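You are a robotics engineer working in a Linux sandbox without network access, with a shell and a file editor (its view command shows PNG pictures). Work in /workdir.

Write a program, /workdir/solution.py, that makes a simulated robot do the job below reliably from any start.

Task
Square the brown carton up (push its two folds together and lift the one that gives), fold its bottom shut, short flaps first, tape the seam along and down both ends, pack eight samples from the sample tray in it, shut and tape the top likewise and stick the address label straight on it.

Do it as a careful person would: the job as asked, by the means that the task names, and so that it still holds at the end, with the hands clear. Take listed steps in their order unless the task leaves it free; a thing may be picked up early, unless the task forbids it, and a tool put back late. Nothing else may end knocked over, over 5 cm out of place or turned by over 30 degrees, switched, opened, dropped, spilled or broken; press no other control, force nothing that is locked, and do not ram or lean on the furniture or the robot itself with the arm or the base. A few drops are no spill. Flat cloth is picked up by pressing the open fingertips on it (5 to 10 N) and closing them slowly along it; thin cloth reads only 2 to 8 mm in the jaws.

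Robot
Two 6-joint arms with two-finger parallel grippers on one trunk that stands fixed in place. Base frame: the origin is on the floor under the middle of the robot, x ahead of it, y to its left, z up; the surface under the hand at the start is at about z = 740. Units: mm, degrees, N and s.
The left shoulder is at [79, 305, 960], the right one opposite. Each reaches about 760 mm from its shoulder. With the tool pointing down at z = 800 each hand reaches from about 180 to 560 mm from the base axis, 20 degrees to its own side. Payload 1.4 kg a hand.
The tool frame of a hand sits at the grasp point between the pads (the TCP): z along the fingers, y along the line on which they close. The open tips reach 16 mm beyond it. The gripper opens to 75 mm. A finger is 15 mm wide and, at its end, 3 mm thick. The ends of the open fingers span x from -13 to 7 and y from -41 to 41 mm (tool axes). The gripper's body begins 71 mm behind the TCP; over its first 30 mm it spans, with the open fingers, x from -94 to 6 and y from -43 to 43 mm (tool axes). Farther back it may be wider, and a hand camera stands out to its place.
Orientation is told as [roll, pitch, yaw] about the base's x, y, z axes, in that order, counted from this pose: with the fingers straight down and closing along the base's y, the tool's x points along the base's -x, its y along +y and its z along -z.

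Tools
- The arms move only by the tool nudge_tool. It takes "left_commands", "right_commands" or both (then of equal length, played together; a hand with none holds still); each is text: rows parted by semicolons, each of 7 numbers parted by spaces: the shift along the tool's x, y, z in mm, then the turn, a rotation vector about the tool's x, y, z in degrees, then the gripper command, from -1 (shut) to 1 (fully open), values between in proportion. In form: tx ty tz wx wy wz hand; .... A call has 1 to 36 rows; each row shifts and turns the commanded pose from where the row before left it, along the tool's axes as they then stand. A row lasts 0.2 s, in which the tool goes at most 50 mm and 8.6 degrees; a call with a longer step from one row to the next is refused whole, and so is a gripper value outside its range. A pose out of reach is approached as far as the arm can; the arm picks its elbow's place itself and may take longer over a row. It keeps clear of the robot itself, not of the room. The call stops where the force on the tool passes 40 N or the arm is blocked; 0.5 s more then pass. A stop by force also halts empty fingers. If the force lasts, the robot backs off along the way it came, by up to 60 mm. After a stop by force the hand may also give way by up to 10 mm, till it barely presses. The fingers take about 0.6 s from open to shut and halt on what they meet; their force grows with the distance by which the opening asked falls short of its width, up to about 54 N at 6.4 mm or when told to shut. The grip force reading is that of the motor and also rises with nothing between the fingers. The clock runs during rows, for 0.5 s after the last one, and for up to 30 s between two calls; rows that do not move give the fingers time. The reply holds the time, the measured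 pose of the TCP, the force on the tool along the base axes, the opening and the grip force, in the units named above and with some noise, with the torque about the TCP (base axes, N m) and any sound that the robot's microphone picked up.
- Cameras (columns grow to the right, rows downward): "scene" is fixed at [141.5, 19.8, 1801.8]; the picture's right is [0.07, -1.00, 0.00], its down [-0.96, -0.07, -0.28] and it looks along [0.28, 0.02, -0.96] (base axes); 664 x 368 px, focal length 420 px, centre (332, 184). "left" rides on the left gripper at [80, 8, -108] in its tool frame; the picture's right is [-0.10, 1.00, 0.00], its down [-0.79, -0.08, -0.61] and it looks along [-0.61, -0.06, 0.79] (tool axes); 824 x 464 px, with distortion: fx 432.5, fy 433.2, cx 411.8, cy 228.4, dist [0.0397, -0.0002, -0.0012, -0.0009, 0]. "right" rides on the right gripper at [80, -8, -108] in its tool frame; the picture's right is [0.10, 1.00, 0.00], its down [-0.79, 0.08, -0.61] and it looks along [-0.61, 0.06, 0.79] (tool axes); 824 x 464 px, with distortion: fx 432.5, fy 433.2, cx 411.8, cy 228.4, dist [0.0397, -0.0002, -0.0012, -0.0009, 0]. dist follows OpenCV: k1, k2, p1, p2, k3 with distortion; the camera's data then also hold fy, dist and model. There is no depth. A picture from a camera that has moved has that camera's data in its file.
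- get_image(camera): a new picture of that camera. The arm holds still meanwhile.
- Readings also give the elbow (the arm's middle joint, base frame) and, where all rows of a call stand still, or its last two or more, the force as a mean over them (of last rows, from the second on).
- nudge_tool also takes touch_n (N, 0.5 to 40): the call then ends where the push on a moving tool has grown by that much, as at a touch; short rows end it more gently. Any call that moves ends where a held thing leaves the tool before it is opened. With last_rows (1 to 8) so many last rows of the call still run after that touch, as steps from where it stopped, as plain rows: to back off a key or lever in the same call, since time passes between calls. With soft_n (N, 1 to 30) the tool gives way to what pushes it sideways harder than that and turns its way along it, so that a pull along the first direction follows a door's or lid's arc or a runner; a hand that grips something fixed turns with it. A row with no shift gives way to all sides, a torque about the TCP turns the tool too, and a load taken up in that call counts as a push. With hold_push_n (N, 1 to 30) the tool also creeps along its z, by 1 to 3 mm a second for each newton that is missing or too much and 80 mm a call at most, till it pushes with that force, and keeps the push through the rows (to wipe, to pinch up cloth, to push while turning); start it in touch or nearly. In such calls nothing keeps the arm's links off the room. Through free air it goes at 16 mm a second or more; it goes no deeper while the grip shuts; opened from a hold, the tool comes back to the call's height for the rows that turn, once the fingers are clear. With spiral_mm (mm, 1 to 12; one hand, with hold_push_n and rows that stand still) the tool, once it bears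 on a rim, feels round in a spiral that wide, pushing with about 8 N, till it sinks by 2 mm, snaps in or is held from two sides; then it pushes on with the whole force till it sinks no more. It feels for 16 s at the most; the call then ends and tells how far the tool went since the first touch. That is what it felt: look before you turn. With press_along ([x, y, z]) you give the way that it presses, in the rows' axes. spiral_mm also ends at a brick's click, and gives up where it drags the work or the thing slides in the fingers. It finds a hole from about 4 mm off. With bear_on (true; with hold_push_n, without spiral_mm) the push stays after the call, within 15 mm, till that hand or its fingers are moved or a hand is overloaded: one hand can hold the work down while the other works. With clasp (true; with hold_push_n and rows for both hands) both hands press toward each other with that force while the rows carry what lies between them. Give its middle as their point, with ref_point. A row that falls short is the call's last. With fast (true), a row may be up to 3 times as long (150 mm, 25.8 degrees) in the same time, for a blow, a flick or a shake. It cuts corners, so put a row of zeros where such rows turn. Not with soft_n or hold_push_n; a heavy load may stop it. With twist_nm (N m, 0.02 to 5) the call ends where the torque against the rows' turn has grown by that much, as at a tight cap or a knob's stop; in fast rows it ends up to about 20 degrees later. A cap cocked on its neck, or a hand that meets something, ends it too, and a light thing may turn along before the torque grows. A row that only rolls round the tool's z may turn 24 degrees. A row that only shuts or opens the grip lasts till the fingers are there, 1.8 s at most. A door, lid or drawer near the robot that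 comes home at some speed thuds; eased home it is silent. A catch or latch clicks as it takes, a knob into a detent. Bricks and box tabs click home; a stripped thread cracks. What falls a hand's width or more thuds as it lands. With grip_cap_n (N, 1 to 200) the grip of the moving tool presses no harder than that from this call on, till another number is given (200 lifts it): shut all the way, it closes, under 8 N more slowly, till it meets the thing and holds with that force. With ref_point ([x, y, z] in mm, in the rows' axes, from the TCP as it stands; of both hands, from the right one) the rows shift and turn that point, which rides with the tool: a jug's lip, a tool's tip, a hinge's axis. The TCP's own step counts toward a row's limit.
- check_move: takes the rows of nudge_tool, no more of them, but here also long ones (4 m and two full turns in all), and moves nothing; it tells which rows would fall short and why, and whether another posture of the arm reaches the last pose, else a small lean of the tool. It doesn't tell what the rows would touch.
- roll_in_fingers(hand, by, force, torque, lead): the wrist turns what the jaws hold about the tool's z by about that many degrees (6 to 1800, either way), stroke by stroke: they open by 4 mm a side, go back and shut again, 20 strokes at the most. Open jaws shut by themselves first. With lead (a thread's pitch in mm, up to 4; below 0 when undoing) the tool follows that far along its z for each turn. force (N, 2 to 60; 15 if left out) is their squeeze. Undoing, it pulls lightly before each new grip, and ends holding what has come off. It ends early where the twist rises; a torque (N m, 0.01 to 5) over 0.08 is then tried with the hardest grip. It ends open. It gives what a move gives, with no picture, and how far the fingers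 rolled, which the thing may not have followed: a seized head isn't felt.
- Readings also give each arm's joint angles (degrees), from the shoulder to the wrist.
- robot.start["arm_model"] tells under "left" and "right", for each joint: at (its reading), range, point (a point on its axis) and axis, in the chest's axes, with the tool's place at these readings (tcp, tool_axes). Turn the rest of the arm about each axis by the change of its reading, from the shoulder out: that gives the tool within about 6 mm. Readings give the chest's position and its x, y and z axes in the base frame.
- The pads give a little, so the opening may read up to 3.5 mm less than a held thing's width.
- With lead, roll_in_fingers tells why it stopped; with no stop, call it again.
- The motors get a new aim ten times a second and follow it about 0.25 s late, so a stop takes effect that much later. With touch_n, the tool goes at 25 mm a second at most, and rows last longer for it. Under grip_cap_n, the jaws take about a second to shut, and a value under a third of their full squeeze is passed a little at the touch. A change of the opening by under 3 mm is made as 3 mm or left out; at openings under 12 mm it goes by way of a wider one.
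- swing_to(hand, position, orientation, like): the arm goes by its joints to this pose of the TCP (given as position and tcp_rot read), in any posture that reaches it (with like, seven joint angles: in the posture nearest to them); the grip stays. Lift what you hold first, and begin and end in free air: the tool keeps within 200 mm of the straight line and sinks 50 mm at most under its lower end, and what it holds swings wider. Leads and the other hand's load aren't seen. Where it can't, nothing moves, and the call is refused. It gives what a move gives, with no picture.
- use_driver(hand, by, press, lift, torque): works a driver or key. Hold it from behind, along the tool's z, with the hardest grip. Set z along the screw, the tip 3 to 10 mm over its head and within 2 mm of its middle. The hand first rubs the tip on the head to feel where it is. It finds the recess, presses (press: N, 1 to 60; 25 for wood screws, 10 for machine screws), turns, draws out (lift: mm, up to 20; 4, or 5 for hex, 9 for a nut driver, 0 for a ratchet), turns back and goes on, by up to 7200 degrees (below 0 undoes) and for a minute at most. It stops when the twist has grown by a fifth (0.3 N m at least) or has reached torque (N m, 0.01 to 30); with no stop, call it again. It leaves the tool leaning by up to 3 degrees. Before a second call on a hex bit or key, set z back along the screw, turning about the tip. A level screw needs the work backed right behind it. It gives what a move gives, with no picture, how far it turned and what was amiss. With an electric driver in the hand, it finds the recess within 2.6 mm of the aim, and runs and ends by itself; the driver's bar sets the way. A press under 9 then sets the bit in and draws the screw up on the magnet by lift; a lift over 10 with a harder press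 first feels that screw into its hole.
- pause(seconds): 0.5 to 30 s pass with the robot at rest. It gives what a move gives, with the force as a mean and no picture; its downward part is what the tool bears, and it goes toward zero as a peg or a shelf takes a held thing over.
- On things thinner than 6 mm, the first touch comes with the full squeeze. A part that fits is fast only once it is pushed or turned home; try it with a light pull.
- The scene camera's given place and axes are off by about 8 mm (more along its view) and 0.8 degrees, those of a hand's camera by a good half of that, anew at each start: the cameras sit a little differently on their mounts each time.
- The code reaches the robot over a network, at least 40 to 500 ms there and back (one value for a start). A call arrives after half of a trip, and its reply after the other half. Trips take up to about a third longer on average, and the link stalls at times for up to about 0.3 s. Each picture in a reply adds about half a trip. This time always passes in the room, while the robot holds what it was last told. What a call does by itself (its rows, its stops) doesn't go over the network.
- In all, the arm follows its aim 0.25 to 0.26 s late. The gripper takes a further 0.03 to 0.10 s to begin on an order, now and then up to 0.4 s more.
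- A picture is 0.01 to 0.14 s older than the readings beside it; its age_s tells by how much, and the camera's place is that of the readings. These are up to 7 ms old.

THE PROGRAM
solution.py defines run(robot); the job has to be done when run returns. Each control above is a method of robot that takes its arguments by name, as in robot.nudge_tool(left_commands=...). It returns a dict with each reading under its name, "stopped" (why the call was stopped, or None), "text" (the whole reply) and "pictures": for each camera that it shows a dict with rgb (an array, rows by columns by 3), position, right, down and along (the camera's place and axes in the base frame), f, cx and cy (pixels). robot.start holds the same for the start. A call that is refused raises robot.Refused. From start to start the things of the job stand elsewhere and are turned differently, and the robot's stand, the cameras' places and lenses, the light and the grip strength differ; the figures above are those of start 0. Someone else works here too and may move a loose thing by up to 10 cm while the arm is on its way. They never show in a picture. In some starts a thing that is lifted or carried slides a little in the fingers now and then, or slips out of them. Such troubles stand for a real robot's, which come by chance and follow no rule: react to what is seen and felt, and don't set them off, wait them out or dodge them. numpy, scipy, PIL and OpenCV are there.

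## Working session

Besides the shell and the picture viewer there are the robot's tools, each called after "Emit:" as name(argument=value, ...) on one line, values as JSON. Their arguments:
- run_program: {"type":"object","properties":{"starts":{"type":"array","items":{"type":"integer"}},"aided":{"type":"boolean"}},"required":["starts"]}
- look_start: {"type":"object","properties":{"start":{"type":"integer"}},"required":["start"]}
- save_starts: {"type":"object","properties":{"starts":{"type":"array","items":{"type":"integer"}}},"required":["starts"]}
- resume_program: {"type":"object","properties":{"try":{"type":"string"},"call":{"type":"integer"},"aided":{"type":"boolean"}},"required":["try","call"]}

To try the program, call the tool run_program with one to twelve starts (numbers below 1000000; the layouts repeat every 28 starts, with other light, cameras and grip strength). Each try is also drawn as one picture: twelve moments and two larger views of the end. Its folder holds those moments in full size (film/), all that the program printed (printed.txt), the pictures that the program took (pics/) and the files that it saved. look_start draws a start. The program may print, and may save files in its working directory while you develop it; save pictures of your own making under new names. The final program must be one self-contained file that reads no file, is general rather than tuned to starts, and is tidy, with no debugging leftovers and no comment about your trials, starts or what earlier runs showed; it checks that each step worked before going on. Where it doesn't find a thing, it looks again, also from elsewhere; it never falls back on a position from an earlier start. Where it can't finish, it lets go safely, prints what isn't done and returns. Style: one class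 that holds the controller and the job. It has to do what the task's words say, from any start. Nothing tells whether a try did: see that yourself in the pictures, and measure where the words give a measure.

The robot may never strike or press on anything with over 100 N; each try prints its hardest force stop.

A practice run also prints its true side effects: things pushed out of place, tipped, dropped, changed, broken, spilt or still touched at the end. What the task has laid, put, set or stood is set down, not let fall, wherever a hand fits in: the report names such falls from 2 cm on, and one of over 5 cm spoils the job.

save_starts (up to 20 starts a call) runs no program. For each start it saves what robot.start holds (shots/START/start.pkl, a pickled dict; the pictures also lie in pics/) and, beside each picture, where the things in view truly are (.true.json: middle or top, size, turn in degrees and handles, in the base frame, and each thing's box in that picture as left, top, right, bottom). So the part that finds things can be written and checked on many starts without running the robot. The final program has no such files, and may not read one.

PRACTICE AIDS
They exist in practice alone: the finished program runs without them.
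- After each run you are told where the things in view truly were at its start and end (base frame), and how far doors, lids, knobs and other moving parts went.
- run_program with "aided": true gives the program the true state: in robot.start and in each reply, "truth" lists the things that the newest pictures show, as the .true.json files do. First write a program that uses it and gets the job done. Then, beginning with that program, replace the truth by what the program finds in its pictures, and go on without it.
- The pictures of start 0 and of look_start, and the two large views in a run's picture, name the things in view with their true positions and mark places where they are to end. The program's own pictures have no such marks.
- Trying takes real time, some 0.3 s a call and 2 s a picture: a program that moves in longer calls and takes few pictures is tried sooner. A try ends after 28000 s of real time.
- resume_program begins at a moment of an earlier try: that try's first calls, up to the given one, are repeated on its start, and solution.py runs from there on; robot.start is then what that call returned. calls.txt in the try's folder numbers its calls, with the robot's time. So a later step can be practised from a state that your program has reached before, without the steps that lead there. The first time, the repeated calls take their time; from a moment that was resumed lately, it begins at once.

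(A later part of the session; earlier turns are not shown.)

```bash
cd /workdir; cat src/g_shut.py src/h_tape.py
```

```text
    # Folding the flaps

    def on_carton(self, along, across, up):
        """A point counted from the middle of the seam, at the height of the long flaps' creases."""
        return self.carton.middle + rz(self.carton.heading) @ vec(along, across, TALL + up)

    def park(self, *hands):
        self.travel(**{hand: self.posture(hand, HOME) for hand in hands})

    def fold_short_flaps(self, deepest):
        def push(hand, angle):
            point = self.on_carton(SIDE[hand] * (LONG - 52 * sin(angle) + 4 * cos(angle)), 0,
                                   52 * cos(angle) + 4 * sin(angle) - BOARD)
            lean = np.interp(angle, (110, 140, 175), (38, 25, 3))
            return pose(point, rz(self.carton.heading - 90) @ ry(-5) @ inward(hand, lean), 0, vec(-3, 0, 16))
        self.travel(**{hand: shifted(push(hand, -30), back=25) for hand in HANDS})
        self.both(push, np.linspace([-30], [deepest], 20))
        self.wait(25)
        self.both(push, np.linspace([deepest], [30], 14))
        self.find_carton(upper=self.carton.upper * (1, 0, 1, 0) + (0, 85, 0, 85))
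        if min(self.carton.upper[1::2]) < 55:
            raise RuntimeError('a short flap does not stay folded')

    def pinch(self, **holds):
        """Take long flaps between the fingers."""
        goals = {hand: on_flap(self.carton, hold, 37) for hand, hold in holds.items()}
        self.travel(**{hand: shifted(goal, back=65) for hand, goal in goals.items()})
        self.move(step=12, **goals)
        for hand in holds:
            if not 1 < self.jaws(hand, 0, 30) < 7:
                raise RuntimeError('the fingers missed the flap')

    def lead(self, hold, angle=None, down=-1.5, **changes):
        """With the right hand on a flap, bend it to an angle or slide the carton to another middle and heading."""
        start, end = self.carton, altered(self.carton, upper=self.carton.upper.copy(), **changes)
        if angle is not None:
            end.upper[1 + hold.side] = angle
        ways = {name: vars(end)[name] - vars(start)[name] for name in ('middle', 'heading', 'upper')}
        states = [altered(start, **{name: vars(start)[name] + t * way for name, way in ways.items()})
                  for t in shares(max(abs(ways['heading']), *abs(ways['upper'])) / 3.5)]
        self.move(step=8, right=[on_flap(state, hold, 0, down) for state in states])
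        self.carton = end
        if self.opening('right') < 1:
            raise RuntimeError('the flap slipped out of the fingers')

    def let_go(self, hand, opening=19, back=60):
        self.jaws(hand, opening)
        self.move(step=12, **{hand: shifted(self.goal[hand], back=back)})

    def bring(self, hold, middle, heading):
        """Slide the carton by a flap to a place and heading."""
        for _ in range(4):
            if norm((middle - self.carton.middle)[:2]) < 9 and abs(heading - self.carton.heading) < 3:
                return
            self.park('left')
            self.pinch(right=hold)
            self.lead(hold, middle=middle, heading=heading)
            self.let_go('right')
            self.find_carton()
        raise RuntimeError('the carton does not slide into place')

    def fold_long_flaps(self, x):
        """Crease both long flaps over the short ones, and leave the carton where the tape gun reaches it."""
        self.pinch(right=RIGHT_FLAP)
        self.lead(RIGHT_FLAP, 0, middle=self.spot_near(440, -35), heading=70)

        def hold_down(along, up):
            return pose(self.on_carton(along, 22, up), rz(self.carton.heading) @ ry(45) @ DOWN, 0)
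        self.travel(left=hold_down(0, 110))
        self.move(step=10, left=[hold_down(-52, 50), hold_down(-52, -8)])
        self.lead(RIGHT_FLAP, 48, 3)
        self.move(step=15, left=[hold_down(-30, 15), hold_down(20, 110)])
        self.park('left')
        self.lead(RIGHT_FLAP, heading=25, down=0)
        self.crease(RIGHT_FLAP, 78)
        self.lead(RIGHT_FLAP, middle=self.spot_near(480, -35), heading=62)
        self.let_go('right')
        self.find_carton()
        self.pinch(right=LEFT_FLAP)
        self.crease(LEFT_FLAP, 78)
        self.let_go('right')
        self.find_carton()
        expect(min(self.carton.upper[::2]) > 28, 'a long flap does not stay folded')
        middle = self.spot_near(x, -48, 125)
        self.bring(BENT_FLAP, middle, outward('right', middle - 147 * rz(18) @ Y))

    def crease(self, hold, angle):
        """Hold a flap bent till its crease has set, and ease it back to where it will rest."""
        self.lead(hold, angle, 3)
        self.wait(20)
        self.lead(hold, 0.55 * angle, 0)

    # Taping

    def at_gun(self, up, grip):
        M = rz(self.gun[2])
        return pose(vec(*self.gun[:2], GUN_HEIGHT + up) + M @ HANDLE, M @ GUN_GRIP, grip, NONE)

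    def take_gun(self):
        self.travel(right=self.at_gun(90, 60))
        self.move(step=15, right=self.at_gun(-1, 60))
        if not 14 < self.jaws('right', 0, 200) < 28:
            raise RuntimeError('the fingers missed the tape gun')
        self.load['right'] = Record(weight=4.6, middle=(vec(10, 0, -6) - HANDLE) @ GUN_GRIP,
                                    points=(block(range(-150, 151, 50), (-62, 62), (-29, 29)) - HANDLE) @ GUN_GRIP)
        self.move(right=self.at_gun(200, 0))

    def put_gun_back(self):
        self.travel(right=self.at_gun(200, 0))
        self.move(right=self.at_gun(25, 0))
        self.move(step=5, right=self.at_gun(-2, 0))
        self.load['right'] = None
        self.move(right=self.at_gun(-2, 0))
        self.let_go('right', 52, 90)

    def roller(self, along, up, tilt, push=0, press=0):
        """A goal for the gun's roller, with the handle raised by `tilt` toward the near end."""
        M = rz(self.carton.heading)
        return pose(self.on_carton(along, 0, BOARD + up), M @ ry(tilt) @ rx(90) @ GUN_GRIP, 0,
                    (ROLLER - HANDLE) @ GUN_GRIP, M @ vec(push, 0, -press))

    def roll(self, *stations):
        """Roll through stations; tells how often tape was heard coming off the roll."""
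        self.heard = ''
        self.move(step=5, turn=2, right=[self.roller(*station) for station in stations])
        return self.heard.count('rip')

    def press(self, along, across, force, opening=0):
        """Press on the shut carton with the left fingertips."""
        goal = pose(self.on_carton(along, across, BOARD), rz(self.carton.heading) @ ry(-5) @ inward('left', 30),
                    opening, vec(5, 0, 16))
        self.travel(left=shifted(goal, 30 * Z))
        self.move(step=8, left=[goal, altered(goal, force=-force * Z)])

    def lift_off(self, hand, height=30):
        self.move(step=10, **{hand: [shifted(self.goal[hand]), shifted(self.goal[hand], height * Z)]})

    def tape(self):
        def hold_shut(angle):
            return pose(self.on_carton(-70, 0, 56 * cos(angle) + 2), rz(self.carton.heading - 26) @ ry(-45) @ DOWN,
                        min(75, 2.2 * (WIDE - 54 * sin(angle))), vec(5, 0, 16), -np.interp(angle, (42, 90), (0, 19)) * Z)
        self.park('left')
        self.take_gun()
        self.travel(right=self.roller(150, 95, 60))
        self.travel(left=shifted(hold_shut(0), vec(-70, 110, 30)))
        self.move(left=shifted(hold_shut(0), 20 * Z))
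        self.move(step=6, left=[hold_shut(angle) for angle in range(30, 91, 5)])
        self.carton.upper = np.full(4, 90.0)
        self.roll((150, 30, 64), (142, -50, 74), (126, -54, 77), (126, -54, 77, -7), (125, -40, 76, -7, -1), (125, -25, 72, -7, -1), (125, -8, 68, -6, -1))
        self.roll((124, 0, 66, -5), (119, 9, 63, -4, 4), (110, 12, 60, -2, 9), (80, 12, 60, -3, 10))
        self.lift_off('left')
        self.move(left=shifted(self.goal['left'], vec(-40, 170, 30)))
        self.roll((20, 12, 58, -3, 10), (-40, 12, 52, -3, 10), (-95, 12, 48, -3, 10))
        self.press(40, 42, 14)
        self.roll((-108, 12, 44, -2, 5), (-135, 14, 42, -1), (-135, -5, 40), (-125, -5, 38, 5), (-125, -52, 38, 7, 1))
        for tilt in range(44, 65, 4):
            self.roll((-125, -52, tilt, 6, 1))
            if 'snap' in self.heard:
                break
        else:
            raise RuntimeError('the tape does not part at the blade')
        self.move(step=10, right=[self.roller(-165, -45, tilt), self.roller(-165, 50, 45)])
        self.lift_off('left')
        self.park('left')
        self.put_gun_back()
        self.find_carton()
```

```bash
cd /workdir; cat src/i_pack.py src/y_run.py; cat dev/mk.py; cat dev/hook0.py; cat dev/ed.py
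```

```text
    # Packing

    def find_samples(self, views):
        """The samples that stand outside the carton."""
        return [cap[:2] for cap in spot(views, 'sample', 14)
                if norm(cap[:2] - self.gun[:2]) > 170 and norm(cap[:2] - self.carton.middle[:2]) > 105]

    def at_sample(self, foot, attitude, tilt, grip):
        """A goal for the foot of a sample that is held by its top, with the fingers tilted forward."""
        R = ry(-tilt) @ DOWN
        return pose(foot, attitude @ R, grip, TIP + vec(-3, 0, -30) @ R)

    def pick(self, tilt, choice):
        """Lift the nearest or the farthest sample (`choice` is min or max)."""
        def distance(sample):
            return norm(sample - (60, 300))
        self.travel(left=self.vantage('left', vec(*np.mean(self.samples, axis=0), SAMPLE_TOP), 330, 72))
        self.samples = self.find_samples([self.look('left'), self.look('scene')])
        foot = vec(*choice(self.samples, key=distance), SAMPLE_TOP - 46)
        goal = self.at_sample(foot, rz(outward('left', foot)), tilt, 64)
        self.travel(left=shifted(goal, 65 * Z))
        if not any(norm(sample - foot[:2]) < 5 for sample in self.find_samples([self.look('left')])):
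            return self.pick(tilt, choice)
        self.move(step=12, left=goal)
        expect(39 < self.jaws('left', 0, 25) < 46.5, 'the fingers missed the sample')
        self.samples = [sample for sample in self.samples if norm(sample - foot[:2]) > 1]
        self.load['left'] = Record(weight=0.8, middle=TIP, points=goal.at + drum(0, 0, 23, (0, 46)) @ goal.R)
        self.move(step=12, left=shifted(goal, 95 * Z, grip=0))

    def stow(self, slot, side):
        """Stand the sample in the carton's far half, leaning a little so that the hand keeps clear of the wall."""
        M = rz(wrap(self.carton.heading, 180))

        def at(across, up, slide=0):
            foot = self.carton.middle + M @ vec(slot.along + slide, side * across, up - TALL + 2 * BOARD)
            return self.at_sample(foot, M @ rx(6 * side), slot.tilt, 0)
        self.travel(left=at(22, 205))
        self.move(step=10, left=[at(26, 62), at(32, 52), at(32, 6)])
        self.move(step=3, left=[at(32, 6, slot.slide), at(32, 2, slot.slide)])
        expect(self.opening('left') > 39, 'the sample slipped out of the fingers')
        self.load['left'] = None
        self.jaws('left', 53)
        self.move(step=10, left=[shifted(goal, grip=53) for goal in (at(32, 25, slot.slide / 2), at(24, 60), at(22, 175))])

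    def pack(self):
        middle = self.spot_near(375, -15)
        for turns in (((-1, 0),), ((-1, 90), (1, 180))):
            for side, turn in turns:
                self.bring(altered(MID_FLAP, side=side), middle, outward('left', middle) + turn)
            for slot, side in product(SLOTS, (-1, 1)):
                self.pick(slot.tilt, slot.choice)
                self.stow(slot, side)
                self.find_carton()

    # Labelling

    def at_label(self, point, heading, tilt, grip=0):
        return pose(point, rz(heading) @ ry(tilt) @ rz(38) @ np.column_stack([Y, Z, X]), grip)

    def take_label(self):
        end = vec(*self.label[:2], LABEL_HEIGHT) - 43 * rz(self.label[2]) @ X
        goal = self.at_label(end, self.label[2], 23, 30)
        self.travel(right=shifted(goal, vec(-21, -12, 40)))
        self.move(step=8, right=[shifted(goal, vec(-21, -12, 0)), goal])
        self.jaws('right', 0, 15)
        self.move(step=5, right=shifted(goal, 100 * Z, grip=0))
        self.load['right'] = Record(weight=0, middle=TIP, points=TIP + block((0, 100), (-40, 40), (-65,)) @ goal.R)

    def lay_label(self):
        def at(along, up, grip=0):
            return self.at_label(self.on_carton(along, -36, BOARD + up), self.carton.heading, 24, grip)
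        self.travel(right=at(-26, 95))
        self.move(step=5, right=[at(-26, 52), at(-33, 35), at(-40, 20), at(-43, 8)])
        self.press(40, -27, 12)
        self.load['right'] = None
        self.move(step=4, right=[at(-43, 11, 11)] * 3 + [at(-103, 17, 11)])
        self.move(right=shifted(at(-110, 50, 11), -120 * Y))
        for along in (0, -42):
            self.lift_off('left')
            self.press(along, -36, 8)
        self.lift_off('left')
        self.find_carton()

    def top_short(self):
        self.bring(altered(MID_FLAP, side=1), self.spot_near(410, 0), 90)
        self.fold_short_flaps(145)

    def steps(self):
        return [('survey', self.survey), ('square', self.square_up), ('stand', self.stand_up),
                ('short', lambda: self.fold_short_flaps(150)), ('long', lambda: self.fold_long_flaps(385)), ('tape', self.tape),
                ('flip', self.turn_over), ('pack', self.pack), ('short', self.top_short), ('long', lambda: self.fold_long_flaps(415)), ('tape', self.tape),
                ('take', self.take_label), ('label', self.lay_label)]
# mk.py final | mk.py FIRST LAST [run-folder-glob]   (resume: state after stage FIRST-1 of that run)
import sys, glob, pickle, base64, zlib, os
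os.chdir('/workdir'); src = ''.join(open(f).read() for f in sorted(glob.glob('src/*.py')))
if sys.argv[1] != 'final':
    a, b = int(sys.argv[1]), int(sys.argv[2]); st = None
    if a:
        d = glob.glob('runs/' + sys.argv[3])[0]; raw = pickle.load(open(d + '/states.pkl', 'rb'))[a - 1]; st = base64.b64encode(zlib.compress(raw)); print('resume', d, 'call', pickle.loads(raw)[0])
    src += open('dev/wrap.py').read() + 'FIRST, LAST, STATE = %d, %d, %r\nHOOK = %r\n' % (a, b, st, open('dev/hook.py').read())
open('solution.py', 'w').write(src); compile(src, 'solution.py', 'exec')
def after(job, name, fn):
    old = getattr(Packer, name)
    def g(self, *a, **k):
        r = old(self, *a, **k)
        try: fn(self, r, *a)
        except Exception as e: say('hook', name, repr(e))
        return r
    setattr(Packer, name, g)
def flaps(): return ' '.join('%s%s:%.0f' % (t['name'].split()[2][0], t['name'].split()[3][0], t['now']) for t in SPY.truth if t['name'].endswith(('flap', 'left wall')))
globals()['flaps'] = flaps
oldfit = fit
def fit2(*a, oldfit=oldfit, **k):
    r = oldfit(*a, **k); SPY.fits = getattr(SPY, '__dict__').get('fits', []) + [r[1]]; return r
globals()['fit'] = fit2
def fc(j, r, *a):
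    c = j.carton; t = SPY.T('brown carton')
    say('#%d carton' % SPY.n, I(c.middle), 'hd %.1f cor %.1f' % (c.heading, c.corner), I(c.upper), 'ok %.2f/%d' % (max(SPY.fits), len(SPY.fits)), '| T', t and (I(t['centre']), t['yaw']), flaps()); SPY.fits = []
after(job, 'find_carton', fc)
def sv(j, r): say('gun', F1(j.gun), 'label', F1(j.label), 'corr', I(j.corridor(450))); SPY.fits = []
after(job, 'survey', sv)
def troll(truth):
    T = lambda n: ([t for t in truth if t['name'].endswith(n)] + [None])[0]
    g, c = T('red tape gun'), T('brown carton')
    if not (g and c): return '-'
    hd = wrap(c['yaw'], 180); M = rz(hd); top = 927.5 if c['centre'][2] > 840 else 853.5
    C = vec(*c['centre'][:2], top + 3.5) - 76.75 * M @ Y * (1 if c['centre'][1] > -40 else -1)
    a, b = (vec(*g['centre']) - C) @ M, (vec(*g['handles'][0]) - C) @ M; om = bearing((a[0] - b[0], b[2] - a[2])) + 10.4
    r = a + 140 * vec(cos(om), 0, -sin(om)) - 50 * vec(sin(om), 0, cos(om)); r[1] += (a[1] - b[1]) * 140 / 93
    return 'T om %.0f roller %s' % (om, I(r))
globals()['troll'] = troll
def rl(j, r, *a):
    c = SPY.T('brown carton'); M = rz(j.carton.heading)
    say('#%d roll' % SPY.n, I(a[-1]), 'rips', r, 'lag', I(j.lag('right') @ M), 'F', I(np.array(j.reply['right_force']) @ M), 'snap' * ('snap' in j.heard), troll(SPY.truth), 'c', c and I([*c['centre'][:2], c['yaw']]), 'q', I(np.delete(j.reply['right_joint angles'], 2)[2:]), flaps())
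after(job, 'roll', rl)
def jars():
    c = SPY.T('inside')
    if not c: return ''
    M = rz(wrap(c['yaw'], 180)); return ' '.join(I([*((vec(*t['centre']) - c['top']) @ M)[:2], t['centre'][2]]) + ('/%d' % t['tilt'] if t.get('tilt', 0) > 2 else '') for t in SPY.truth if t['name'] == 'sample' and norm((vec(*t['centre']) - c['top'])[:2]) < 125)
globals()['jars'] = jars
after(job, 'find_carton', lambda j, r, *a: jars() and say('   jars', jars()))
def lb(j, r, *a):
    t, c = SPY.T('address label'), SPY.T('inside')
    if t and c and t['centre'][2] > 830: say('   label', I((vec(*t['centre']) - c['top']) @ rz(wrap(c['yaw'], 180))), 'yaw', wrap(t['yaw'] - c['yaw'] + 90, 180), t.get('tilt'), t.get('foot_top_z'))
after(job, 'find_carton', lb); after(job, 'press', lb)
import glob
def sub(a, b, n=1):
    hit = [f for f in glob.glob('/workdir/src/*.py') + ['/workdir/dev/' + x for x in ('dry.py', 'dry2.py', 'wrap.py', 'hook.py', 'off.py')] if a in open(f).read()]
    assert hit and (n == 0 or (len(hit) == 1 and open(hit[0]).read().count(a) == n)), (a, hit)
    for f in hit: s = open(f).read(); open(f, 'w').write(s.replace(a, b))
def redef(name, text):
    import re
    for f in glob.glob('/workdir/src/*.py'):
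        s = open(f).read(); m = re.search(r'^( *)def %s\(.*\n(?:(?:\1 +.*)?\n)*' % name, s, re.M)
        if m:
            old = m.group(0); open(f, 'w').write(s.replace(old, (text.strip('\n') + old[len(old.rstrip('\n')):]) if text else '')); return
    raise KeyError(name)
```

```bash
cd /workdir; cat dev/wrap.py; echo ------; cat dev/split.py; echo ------; cat dev/dry.py; echo -----; cat dev/dry2.py; ls runs | tail -8
```

```text
# ---------------- development harness (not in the final file)
import pickle, base64, zlib, traceback, time, sys
np.set_printoptions(precision=1, suppress=True, linewidth=190)
def I(v): return ','.join('%d' % round(x) for x in np.ravel(v))
def F1(v): return ','.join('%.1f' % x for x in np.ravel(v))
LOG = open('log.txt', 'w')
def say(*a): print(*a, file=LOG); LOG.flush()
class Spy:
    def __init__(s, robot, n): s.r, s.n, s.start, s.Refused, s.truth, s.data = robot, n, robot.start, robot.Refused, robot.start.get('truth', []), []
    def __getattr__(s, k):
        def f(**kw):
            r = getattr(s.r, k)(**kw); s.n += 1; s.truth = r.get('truth', s.truth)
            fr = [x for x in traceback.extract_stack()[:-1] if x.name not in ('play', 'move', 'travel', 'run', '<module>', 'wait', 'look', '<listcomp>', 'g', '<lambda>', 'jaws')][-1]
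            j = s.job; d = dict(n=s.n, call=k, at='%s:%d' % (fr.name, fr.lineno), r={a: b for a, b in r.items() if a != 'pictures'}, cam=kw.get('camera'), hands=[h for h in HANDS if h + '_commands' in kw or kw.get('hand') == h], sent=dict(j.sent), goal={h: vars(g) for h, g in j.goal.items()})
            if k != 'get_image':
                j.reply = r; d['where'] = {h: j.where(h, j.goal[h].at) for h in HANDS}
            s.data.append(d)
            return r
        return f
    def T(s, name): return ([t for t in s.truth if t['name'].endswith(name)] + [None])[0]
def run(robot):
    state = pickle.loads(zlib.decompress(base64.b64decode(STATE))) if STATE else None
    spy = Spy(robot, state[0] if state else 0)
    if state:
        job = Packer.__new__(Packer); vars(job).update(state[1]); job.robot = spy
    else: job = Packer(spy)
    spy.job = job; states = {}; globals()['SPY'] = spy
    exec(HOOK, globals(), dict(job=job))
    try:
        for k, (name, step) in list(enumerate(job.steps()))[FIRST:LAST + 1]:
            say('== %d %s #%d t%.0f' % (k, name, spy.n, job.reply['time'])); step()
            keep = {a: b for a, b in vars(job).items() if a not in ('robot', 'views', 'scene')}; keep['reply'] = {a: b for a, b in job.reply.items() if a not in ('pictures', 'truth')}
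            states[k] = pickle.dumps((spy.n, keep)); pickle.dump(states, open('states.pkl', 'wb'))
        say('== done #%d t%.0f' % (spy.n, job.reply['time'])); print('done')
    except Exception as e:
        msg = 'FAIL #%d %r %s' % (spy.n, e, [(f.name, f.lineno) for f in traceback.extract_tb(e.__traceback__)][1:6]); say(msg); print(msg)
        for cam in ('scene',) + HANDS: spy.get_image(camera=cam)
    pickle.dump(spy.data, open('data.pkl', 'wb'))
------
def split(self, *st, old=Packer.roll): return sum(old(self, s) for s in st)
Packer.roll = split
------
# dry.py FIRST LAST starts... : kinematic dry run with believed states; reports reach shortfalls and hand collisions
exec(open('/workdir/dev/off.py').read()); import traceback; exec(open('dev/arms.py').read())
class Fake:
    Refused = KeyError
    def __init__(s, st):
        s.start = pickle.load(open('shots/%d/start.pkl' % st, 'rb')); s.P = {h: chain(h, HOME)[:2] for h in HANDS}; s.g = dict.fromkeys(HANDS, 75); s.t = 0
    def rep(s):
        r = dict(stopped=None, text='heard: rip snap', time=s.t)
        for h, (p, R) in s.P.items():
            M = R @ DOWN; r.update({h + '_position': p, h + '_tcp_rot': [bearing((M[2, 2], M[2, 1])), -np.degrees(np.arcsin(M[2, 0])), bearing(M[:, 0])], h + '_force': [0, 0, 0], h + '_grip_width': max(s.g[h], WIDTH.get(next((f.name for f in traceback.extract_stack()[::-1] if f.name in WIDTH), 0), 0))})
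        return r
    def nudge_tool(s, **kw):
        for h in s.P:
            rows = [np.array(r.split(), float) for r in kw.get(h + '_commands', '').split(';') if r]
            for v in rows:
                assert norm(v[:3]) <= 50 and norm(v[3:6]) <= 8.6, v
                p, R = s.P[h]; s.P[h] = (p + R @ v[:3], R @ rotation(v[3:6])); s.g[h] = (v[6] + 1) * 37.5; n = len(rows)
        s.t += n * .2 + .8; return s.rep()
    def pause(s, seconds): s.t += seconds; return s.rep()
    def swing_to(s, hand, position, orientation, like): s.P[hand] = chain(hand, np.delete(like, 2))[:2]; return s.rep()
WIDTH = {'pinch': 3, 'lead': 3, 'take_gun': 20, 'roll': 20, 'pick': 43, 'stow': 43}
def dense(b): b = np.array(b); return np.vstack([b] + [b[i] + t * (b[j] - b[i]) for i, j in combinations(range(len(b)), 2) for t in (.33, .67)])
def site(): return '%d ' % STAGE + '/'.join('%s:%d' % (f.name, f.lineno) for f in [f for f in traceback.extract_stack() if f.filename == '<string>' and f.name not in ('move', 'both', 'jaws', '<lambda>', 'play')][-2:])
class Dry(Packer):
    def survey(s):
        [s.anchor(h, HOME) for h in HANDS]; l = LAY[s.st]; c = l['brown carton']; s.carton = flat_carton(*(vec(*c['centre']) + rz(c['yaw']) @ vec(75, 0, 0))[:2], c['yaw']); s.label = vec(*l['address label']['centre'][:2], 0); s.gun = s.label + [-9, 146, 0]
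        J = np.array([x['centre'] if isinstance(x, dict) else x for x in l['samples']], float)[:, :2]; s.samples = list(J); (cx, cy), (w, h), a = cv2.minAreaRect(np.float32(J))
        rim = lambda r: np.linspace(cv2.boxPoints(r), np.roll(cv2.boxPoints(r), 1, 0), 40).reshape(-1, 2)
        s.trays = {'left': rim(((cx, cy), (330, 190) if w > h else (190, 330), a)), 'right': rim(((s.label[0] - 5, s.label[1] + 73), (340, 290), 0))}
    def find_carton(s, *o, **e):
        s.carton = c = altered(s.carton, **e)
        if c.corner == 2 and s.goal['left'].grip == 30: c.middle = sum(s.where(h)[0] for h in HANDS) / 2; c.heading = -90
        c.upper = vec(*c.upper); c.middle = np.mean(carton_shape(c)[::3], axis=(0, 1)); s.travel(**{h: s.vantage(h, np.vstack(carton_shape(c)).mean(0) + 30 * SIDE[h] * Y, 380, 42, 10) for h in HANDS}); return []
    def command(s, h, g):
        q = s.joints(h, g); p, R = place(h, q, s.errors[h]); rec = lambda k, v: s.bad.__setitem__((site(), h[0], k), max(v, s.bad.get((site(), h[0], k), -99))) if s.on else 0
        e, a = norm(p - g.p + (R - g.R) @ g.at), norm(turn_of(R @ g.R.T))
        if e > 3: rec('short', e)
        if a > 4: rec('turn J%d%s' % (np.minimum(q - LOW, HIGH - q).argmin() + 1, '+-'[int((q - LOW).min() < (HIGH - q).min())]), a)
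        P = p + np.vstack([dense(b) for b in hand_bodies(s.grip[h])]) @ R.T
        def over(name, xy, top):
            d = np.minimum(-xy, top - P[:, 2]).max()
            if d > -4 and not any(k in site() for k in SKIP.get(name, ())):
                rec(name, d)
                if s.on and os.environ.get('V') == name: print(site(), h, round(d), 'tip', I(p + R @ TIP), 'pt', I((P[np.minimum(-xy, top - P[:, 2]).argmax()] - p) @ R), 'carton', I(s.carton.middle), I(q))
        for j in s.samples: over('jar', norm(P[:, :2] - j) - 23, 791)
        over('roll', norm(P[:, :2] - s.gun[:2] - [36, 9]) - 55, 803); over('feeder', abs(P[:, :2] - s.label[:2] - [26, 0]).max(1) - 60, 820); over('table', -99, 726)
        over('body', np.maximum(P[:, 0] - 162 - 15, abs(P[:, 1]) - 457), 862 + 10)
        _, _, J, A = chain(h, q); c = p + R @ vec(88, 8 * SIDE[h], -119) - J[1]; lat = c @ A[1]; u = unit(J[2] - J[1])
        d = min(np.hypot(max(abs(lat) - 45, 0), max(norm(c - lat * A[1]) - 33, 0)), norm(c - max(0, c @ u) * u) - 36, norm((c + J[1] - J[0])[:2]) - 30 + max(0, c[2]) * 9) - 17
        if d < 20: rec('column', -d)
        over('wall', s.label[1] + 1080 - 45 - P[:, 1], 2000); over('leaflet', s.label[0] + 270 + 0.3 * (P[:, 2] - 740) - P[:, 0], 1010)
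        if 'travel' in site() and s.carton.corner > 2:
            A = rz(s.carton.heading); C = np.vstack(carton_shape(s.carton)) @ A; over('carton', np.maximum(C.min(0) - P @ A, P @ A - C.max(0))[:, :2].max(1), C[:, 2].max())
        s.pts[h] = balls(h, q, s.grip[h], s.load[h])
        if len(s.pts) == 2 and s.on:
            d, name = apart(s.pts['left'], s.pts['right'])
            if d < 28: rec(name, -d)
        return Packer.command(s, h, g)
SKIP = {'jar': ('pick',), 'feeder': ('label',), 'roll': ('gun',)}
exec(open('dev/dry2.py').read())
ALL = {}
for st in map(int, sys.argv[3:]):
    job = Dry(Fake(st)); job.st, job.bad, job.pts = st, {}, {}
    for k, (name, step) in enumerate(job.steps()[:int(sys.argv[2]) + 1]): job.on = k >= int(sys.argv[1]); globals()['STAGE'] = k; step()
    for k, v in job.bad.items(): ALL.setdefault(k, []).append('%d:%.0f' % (st, v))
print('t', job.robot.t)
for k, v in ALL.items(): print(*k, ' '.join(v))
-----
Dry.look = lambda s, c: None
Dry.find_samples = lambda s, v: s.samples
073_start22
074_start22
075_start22
076_start22
077_start22
078_start22
079_start22
x024
```

```bash
cd /workdir; cat dev/off.py; cat dev/calls.py; cat dev/mont.py
```

```text
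# offline helpers: load sources, replay pictures of a run
import glob, json, pickle, time, os, sys
os.chdir('/workdir'); exec(''.join(open(f).read() for f in sorted(glob.glob('src/*.py'))))
np.set_printoptions(precision=1, suppress=True, linewidth=190)
def I(v): return ','.join('%d' % round(x) for x in np.ravel(v))
def F1(v): return ','.join('%.1f' % x for x in np.ravel(v))
def folder(g): return sorted(glob.glob('runs/' + g))[-1]
def data(d): return pickle.load(open(d + '/data.pkl', 'rb'))
def shot(fn):
    j = json.load(open(fn[:-4] + '.json')); j['rgb'] = cv2.imread(fn)[..., ::-1]; j['position'] = np.array(j['position']); return j
class Replay:
    def __init__(s, d): s.d = d; s.start = pickle.load(open('shots/%d/start.pkl' % (int(d.split('start')[1]) % 28), 'rb'))
    def get_image(s, camera): return {'pictures': {camera: shot(s.fn)}}
def pics(d): return [f for f in sorted(glob.glob(d + '/pics/*.png')) if '/000_' not in f]
def views(job, files):
    out = []
    for fn in files:
        job.robot.fn = fn; v = job.look(fn.split('_')[-1][:-4]); v.fn = fn; out.append(v)
    return out
def sheet(ims, cols=3, w=500):
    ims = [cv2.resize(np.ascontiguousarray(i), (w, w * 464 // 824), interpolation=cv2.INTER_AREA) for i in ims]
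    while len(ims) % cols: ims.append(ims[0] * 0)
    cv2.imwrite('tmp/a.png', np.vstack([np.hstack(ims[i:i + cols]) for i in range(0, len(ims), cols)])[..., ::-1])
LAY = pickle.load(open('dev/layouts.pkl', 'rb'))
def draw(v, bodies, colour, reach=4):
    im = np.ascontiguousarray(v.rgb).copy(); r = outline(v, bodies, colour, reach)
    if r:
        for b in bodies: cv2.polylines(im, [cv2.convexHull(np.int32(project(v, b) * 8))], True, (0, 80, 255), 1, cv2.LINE_AA, 3)
        for p in r.found: cv2.circle(im, np.int32(p * 8), 16, (0, 255, 0), -1, cv2.LINE_AA, 3)
    return im
def state(d, k): return pickle.loads(pickle.load(open(d + '/states.pkl', 'rb'))[k])[1]
def gauge(st, start):
    "true -> gauge, 2D rigid, from the survey"
    l = LAY[start % 28]; J = np.array([x['centre'] if isinstance(x, dict) else x for x in l['samples']], float)[:, :2]; L = vec(*l['address label']['centre'][:2])
    A = np.array([J[norm(J - s).argmin()] for s in st['samples']] + [L] * 4); B = np.array(list(st['samples']) + [st['label'][:2]] * 4)
    H = (A - A.mean(0)).T @ (B - B.mean(0)); R = rz(bearing((H[0, 0] + H[1, 1], H[0, 1] - H[1, 0])))
    return lambda p: R @ (vec(*p) - [*A.mean(0), 0]) + [*B.mean(0), 0]
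# calls.py glob [from to] [filter]: one line per call
exec(open('/workdir/dev/off.py').read()); a, b = map(int, sys.argv[2:4]) if len(sys.argv) > 3 else (0, 9999)
for d in sorted(glob.glob('runs/' + sys.argv[1])):
    print(d)
    for c in data(d):
        if a <= c['n'] <= b and 'where' in c and (len(sys.argv) < 5 or any(k in c['at'] for k in sys.argv[4:])):
            r = c['r']; o = []
            for h in c['hands']:
                g = c['goal'][h]; p, R = c['where'][h]; o.append('%s %s e%s F%s w%.0f' % (h[0].upper(), I(p), I(p - g['p'] - g['R'] @ g['at']), I(r[h + '_force']), r[h + '_grip_width']))
            print(c['n'], c['at'], *o, ' '.join('%s%s:%.0f' % (t['name'].split()[2][0], t['name'].split()[3][0], t['now']) for t in r.get('truth', []) if t['name'].endswith(('flap', 'left wall')) and abs(t['now']) > 0.5), *[l[6:] for l in r['text'].split('\n') if l.startswith('heard')], (r['stopped'] or '')[:80], *[str(r[k])[:100] for k in r if 'out of reach' in k])
import sys,cv2,numpy as np,glob
# mont.py out cols width files...
out,cols,w=sys.argv[1],int(sys.argv[2]),int(sys.argv[3])
ims=[]
for f in sys.argv[4:]:
    im=cv2.imread(f); h=int(w*464/824)
    im=cv2.resize(im,(w,h),interpolation=cv2.INTER_AREA if w<im.shape[1] else cv2.INTER_CUBIC)
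    cv2.putText(im,f.split('/')[-1][:-4],(3,14),0,0.5,(255,0,255),1); ims.append(im)
while len(ims)%cols: ims.append(ims[0]*0)
cv2.imwrite(out,np.vstack([np.hstack(ims[i:i+cols]) for i in range(0,len(ims),cols)]))
```

```bash
cd /workdir; cat runs/079_start22/log.txt; ls runs/079_start22 runs/079_start22/pics | head -80; ls shots | tr '\n' ' '
```

```text
== 7 pack #214 t535
#225 carton 378,-14,798 hd -44.3 cor 90.1 3,1,4,-1 ok 0.82/1 | T ('445,47,797', -44.0) lt:1 bt:1 lw:90 ft:1 rt:0
#242 carton 381,-22,798 hd -44.5 cor 90.1 4,0,0,1 ok 1.00/11 | T ('449,40,797', -44.0) lt:1 bt:1 lw:90 ft:1 rt:-0
#259 carton 386,-28,798 hd -44.0 cor 90.1 5,-1,-1,2 ok 1.00/10 | T ('452,35,797', -43.0) lt:1 bt:1 lw:90 ft:1 rt:-1
#276 carton 385,-30,798 hd -43.4 cor 90.1 4,-1,-1,2 ok 1.00/12 | T ('452,33,797', -43.0) lt:1 bt:1 ft:1 lw:90 rt:-2
#293 carton 389,-32,798 hd -44.3 cor 90.1 4,0,-1,2 ok 1.00/10 | T ('456,31,797', -44.0) lt:1 bt:1 lw:90 ft:1 rt:-1
#304 carton 375,-14,798 hd 44.9 cor 90.1 2,-1,4,2 ok 0.89/1 | T ('336,45,797', 44.0) lt:1 ft:1 lw:90 bt:1 rt:-1 lb:90
#315 carton 381,-15,798 hd 133.9 cor 90.1 2,-1,1,2 ok 0.92/1 | T ('340,-62,797', 134.0) rt:-1 ft:1 bt:1 lt:1 lw:90 fb:90
#337 carton 386,-25,798 hd 133.0 cor 90.1 -1,0,4,-1 ok 1.00/12 | T ('344,-70,797', 134.0) rt:-1 ft:1 bt:1 lt:-2 lw:90 fb:90
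#354 carton 392,-32,798 hd 133.6 cor 90.1 -1,0,5,-1 ok 1.00/6 | T ('350,-78,797', 134.0) rt:-1 ft:1 bt:1 lt:-1 lw:90 fb:90 bb:90
FAIL #354 TypeError('Value after * must be an iterable, not numpy.float64') [('pack', 1068), ('pick', 1034)]
runs/079_start22:
calls.txt
data.pkl
film
film.png
log.txt
pics
printed.txt
solution.py

runs/079_start22/pics:
253_scene.json
253_scene.png
262_left.json
262_left.png
263_right.json
263_right.png
264_scene.json
264_scene.png
266_left.json
266_left.png
267_scene.json
267_scene.png
269_left.json
269_left.png
280_left.json
280_left.png
281_right.json
281_right.png
282_scene.json
282_scene.png
284_left.json
284_left.png
285_scene.json
285_scene.png
287_left.json
287_left.png
297_left.json
297_left.png
298_right.json
298_right.png
299_scene.json
299_scene.png
301_left.json
301_left.png
302_scene.json
302_scene.png
304_left.json
304_left.png
314_left.json
314_left.png
315_right.json
315_right.png
316_scene.json
316_scene.png
318_left.json
318_left.png
319_scene.json
319_scene.png
321_left.json
321_left.png
331_left.json
331_left.png
332_right.json
332_right.png
333_scene.json
333_scene.png
342_left.json
342_left.png
343_right.json
343_right.png
344_scene.json
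344_scene.png
353_left.json
353_left.png
354_right.json
354_right.png
355_scene.json
355_scene.png
357_left.json
0 1 10 11 12 13 14 15 16 17 18 19 2 20 21 22 23 24 25 26 27 3 4 5 6 7 8 9 
```

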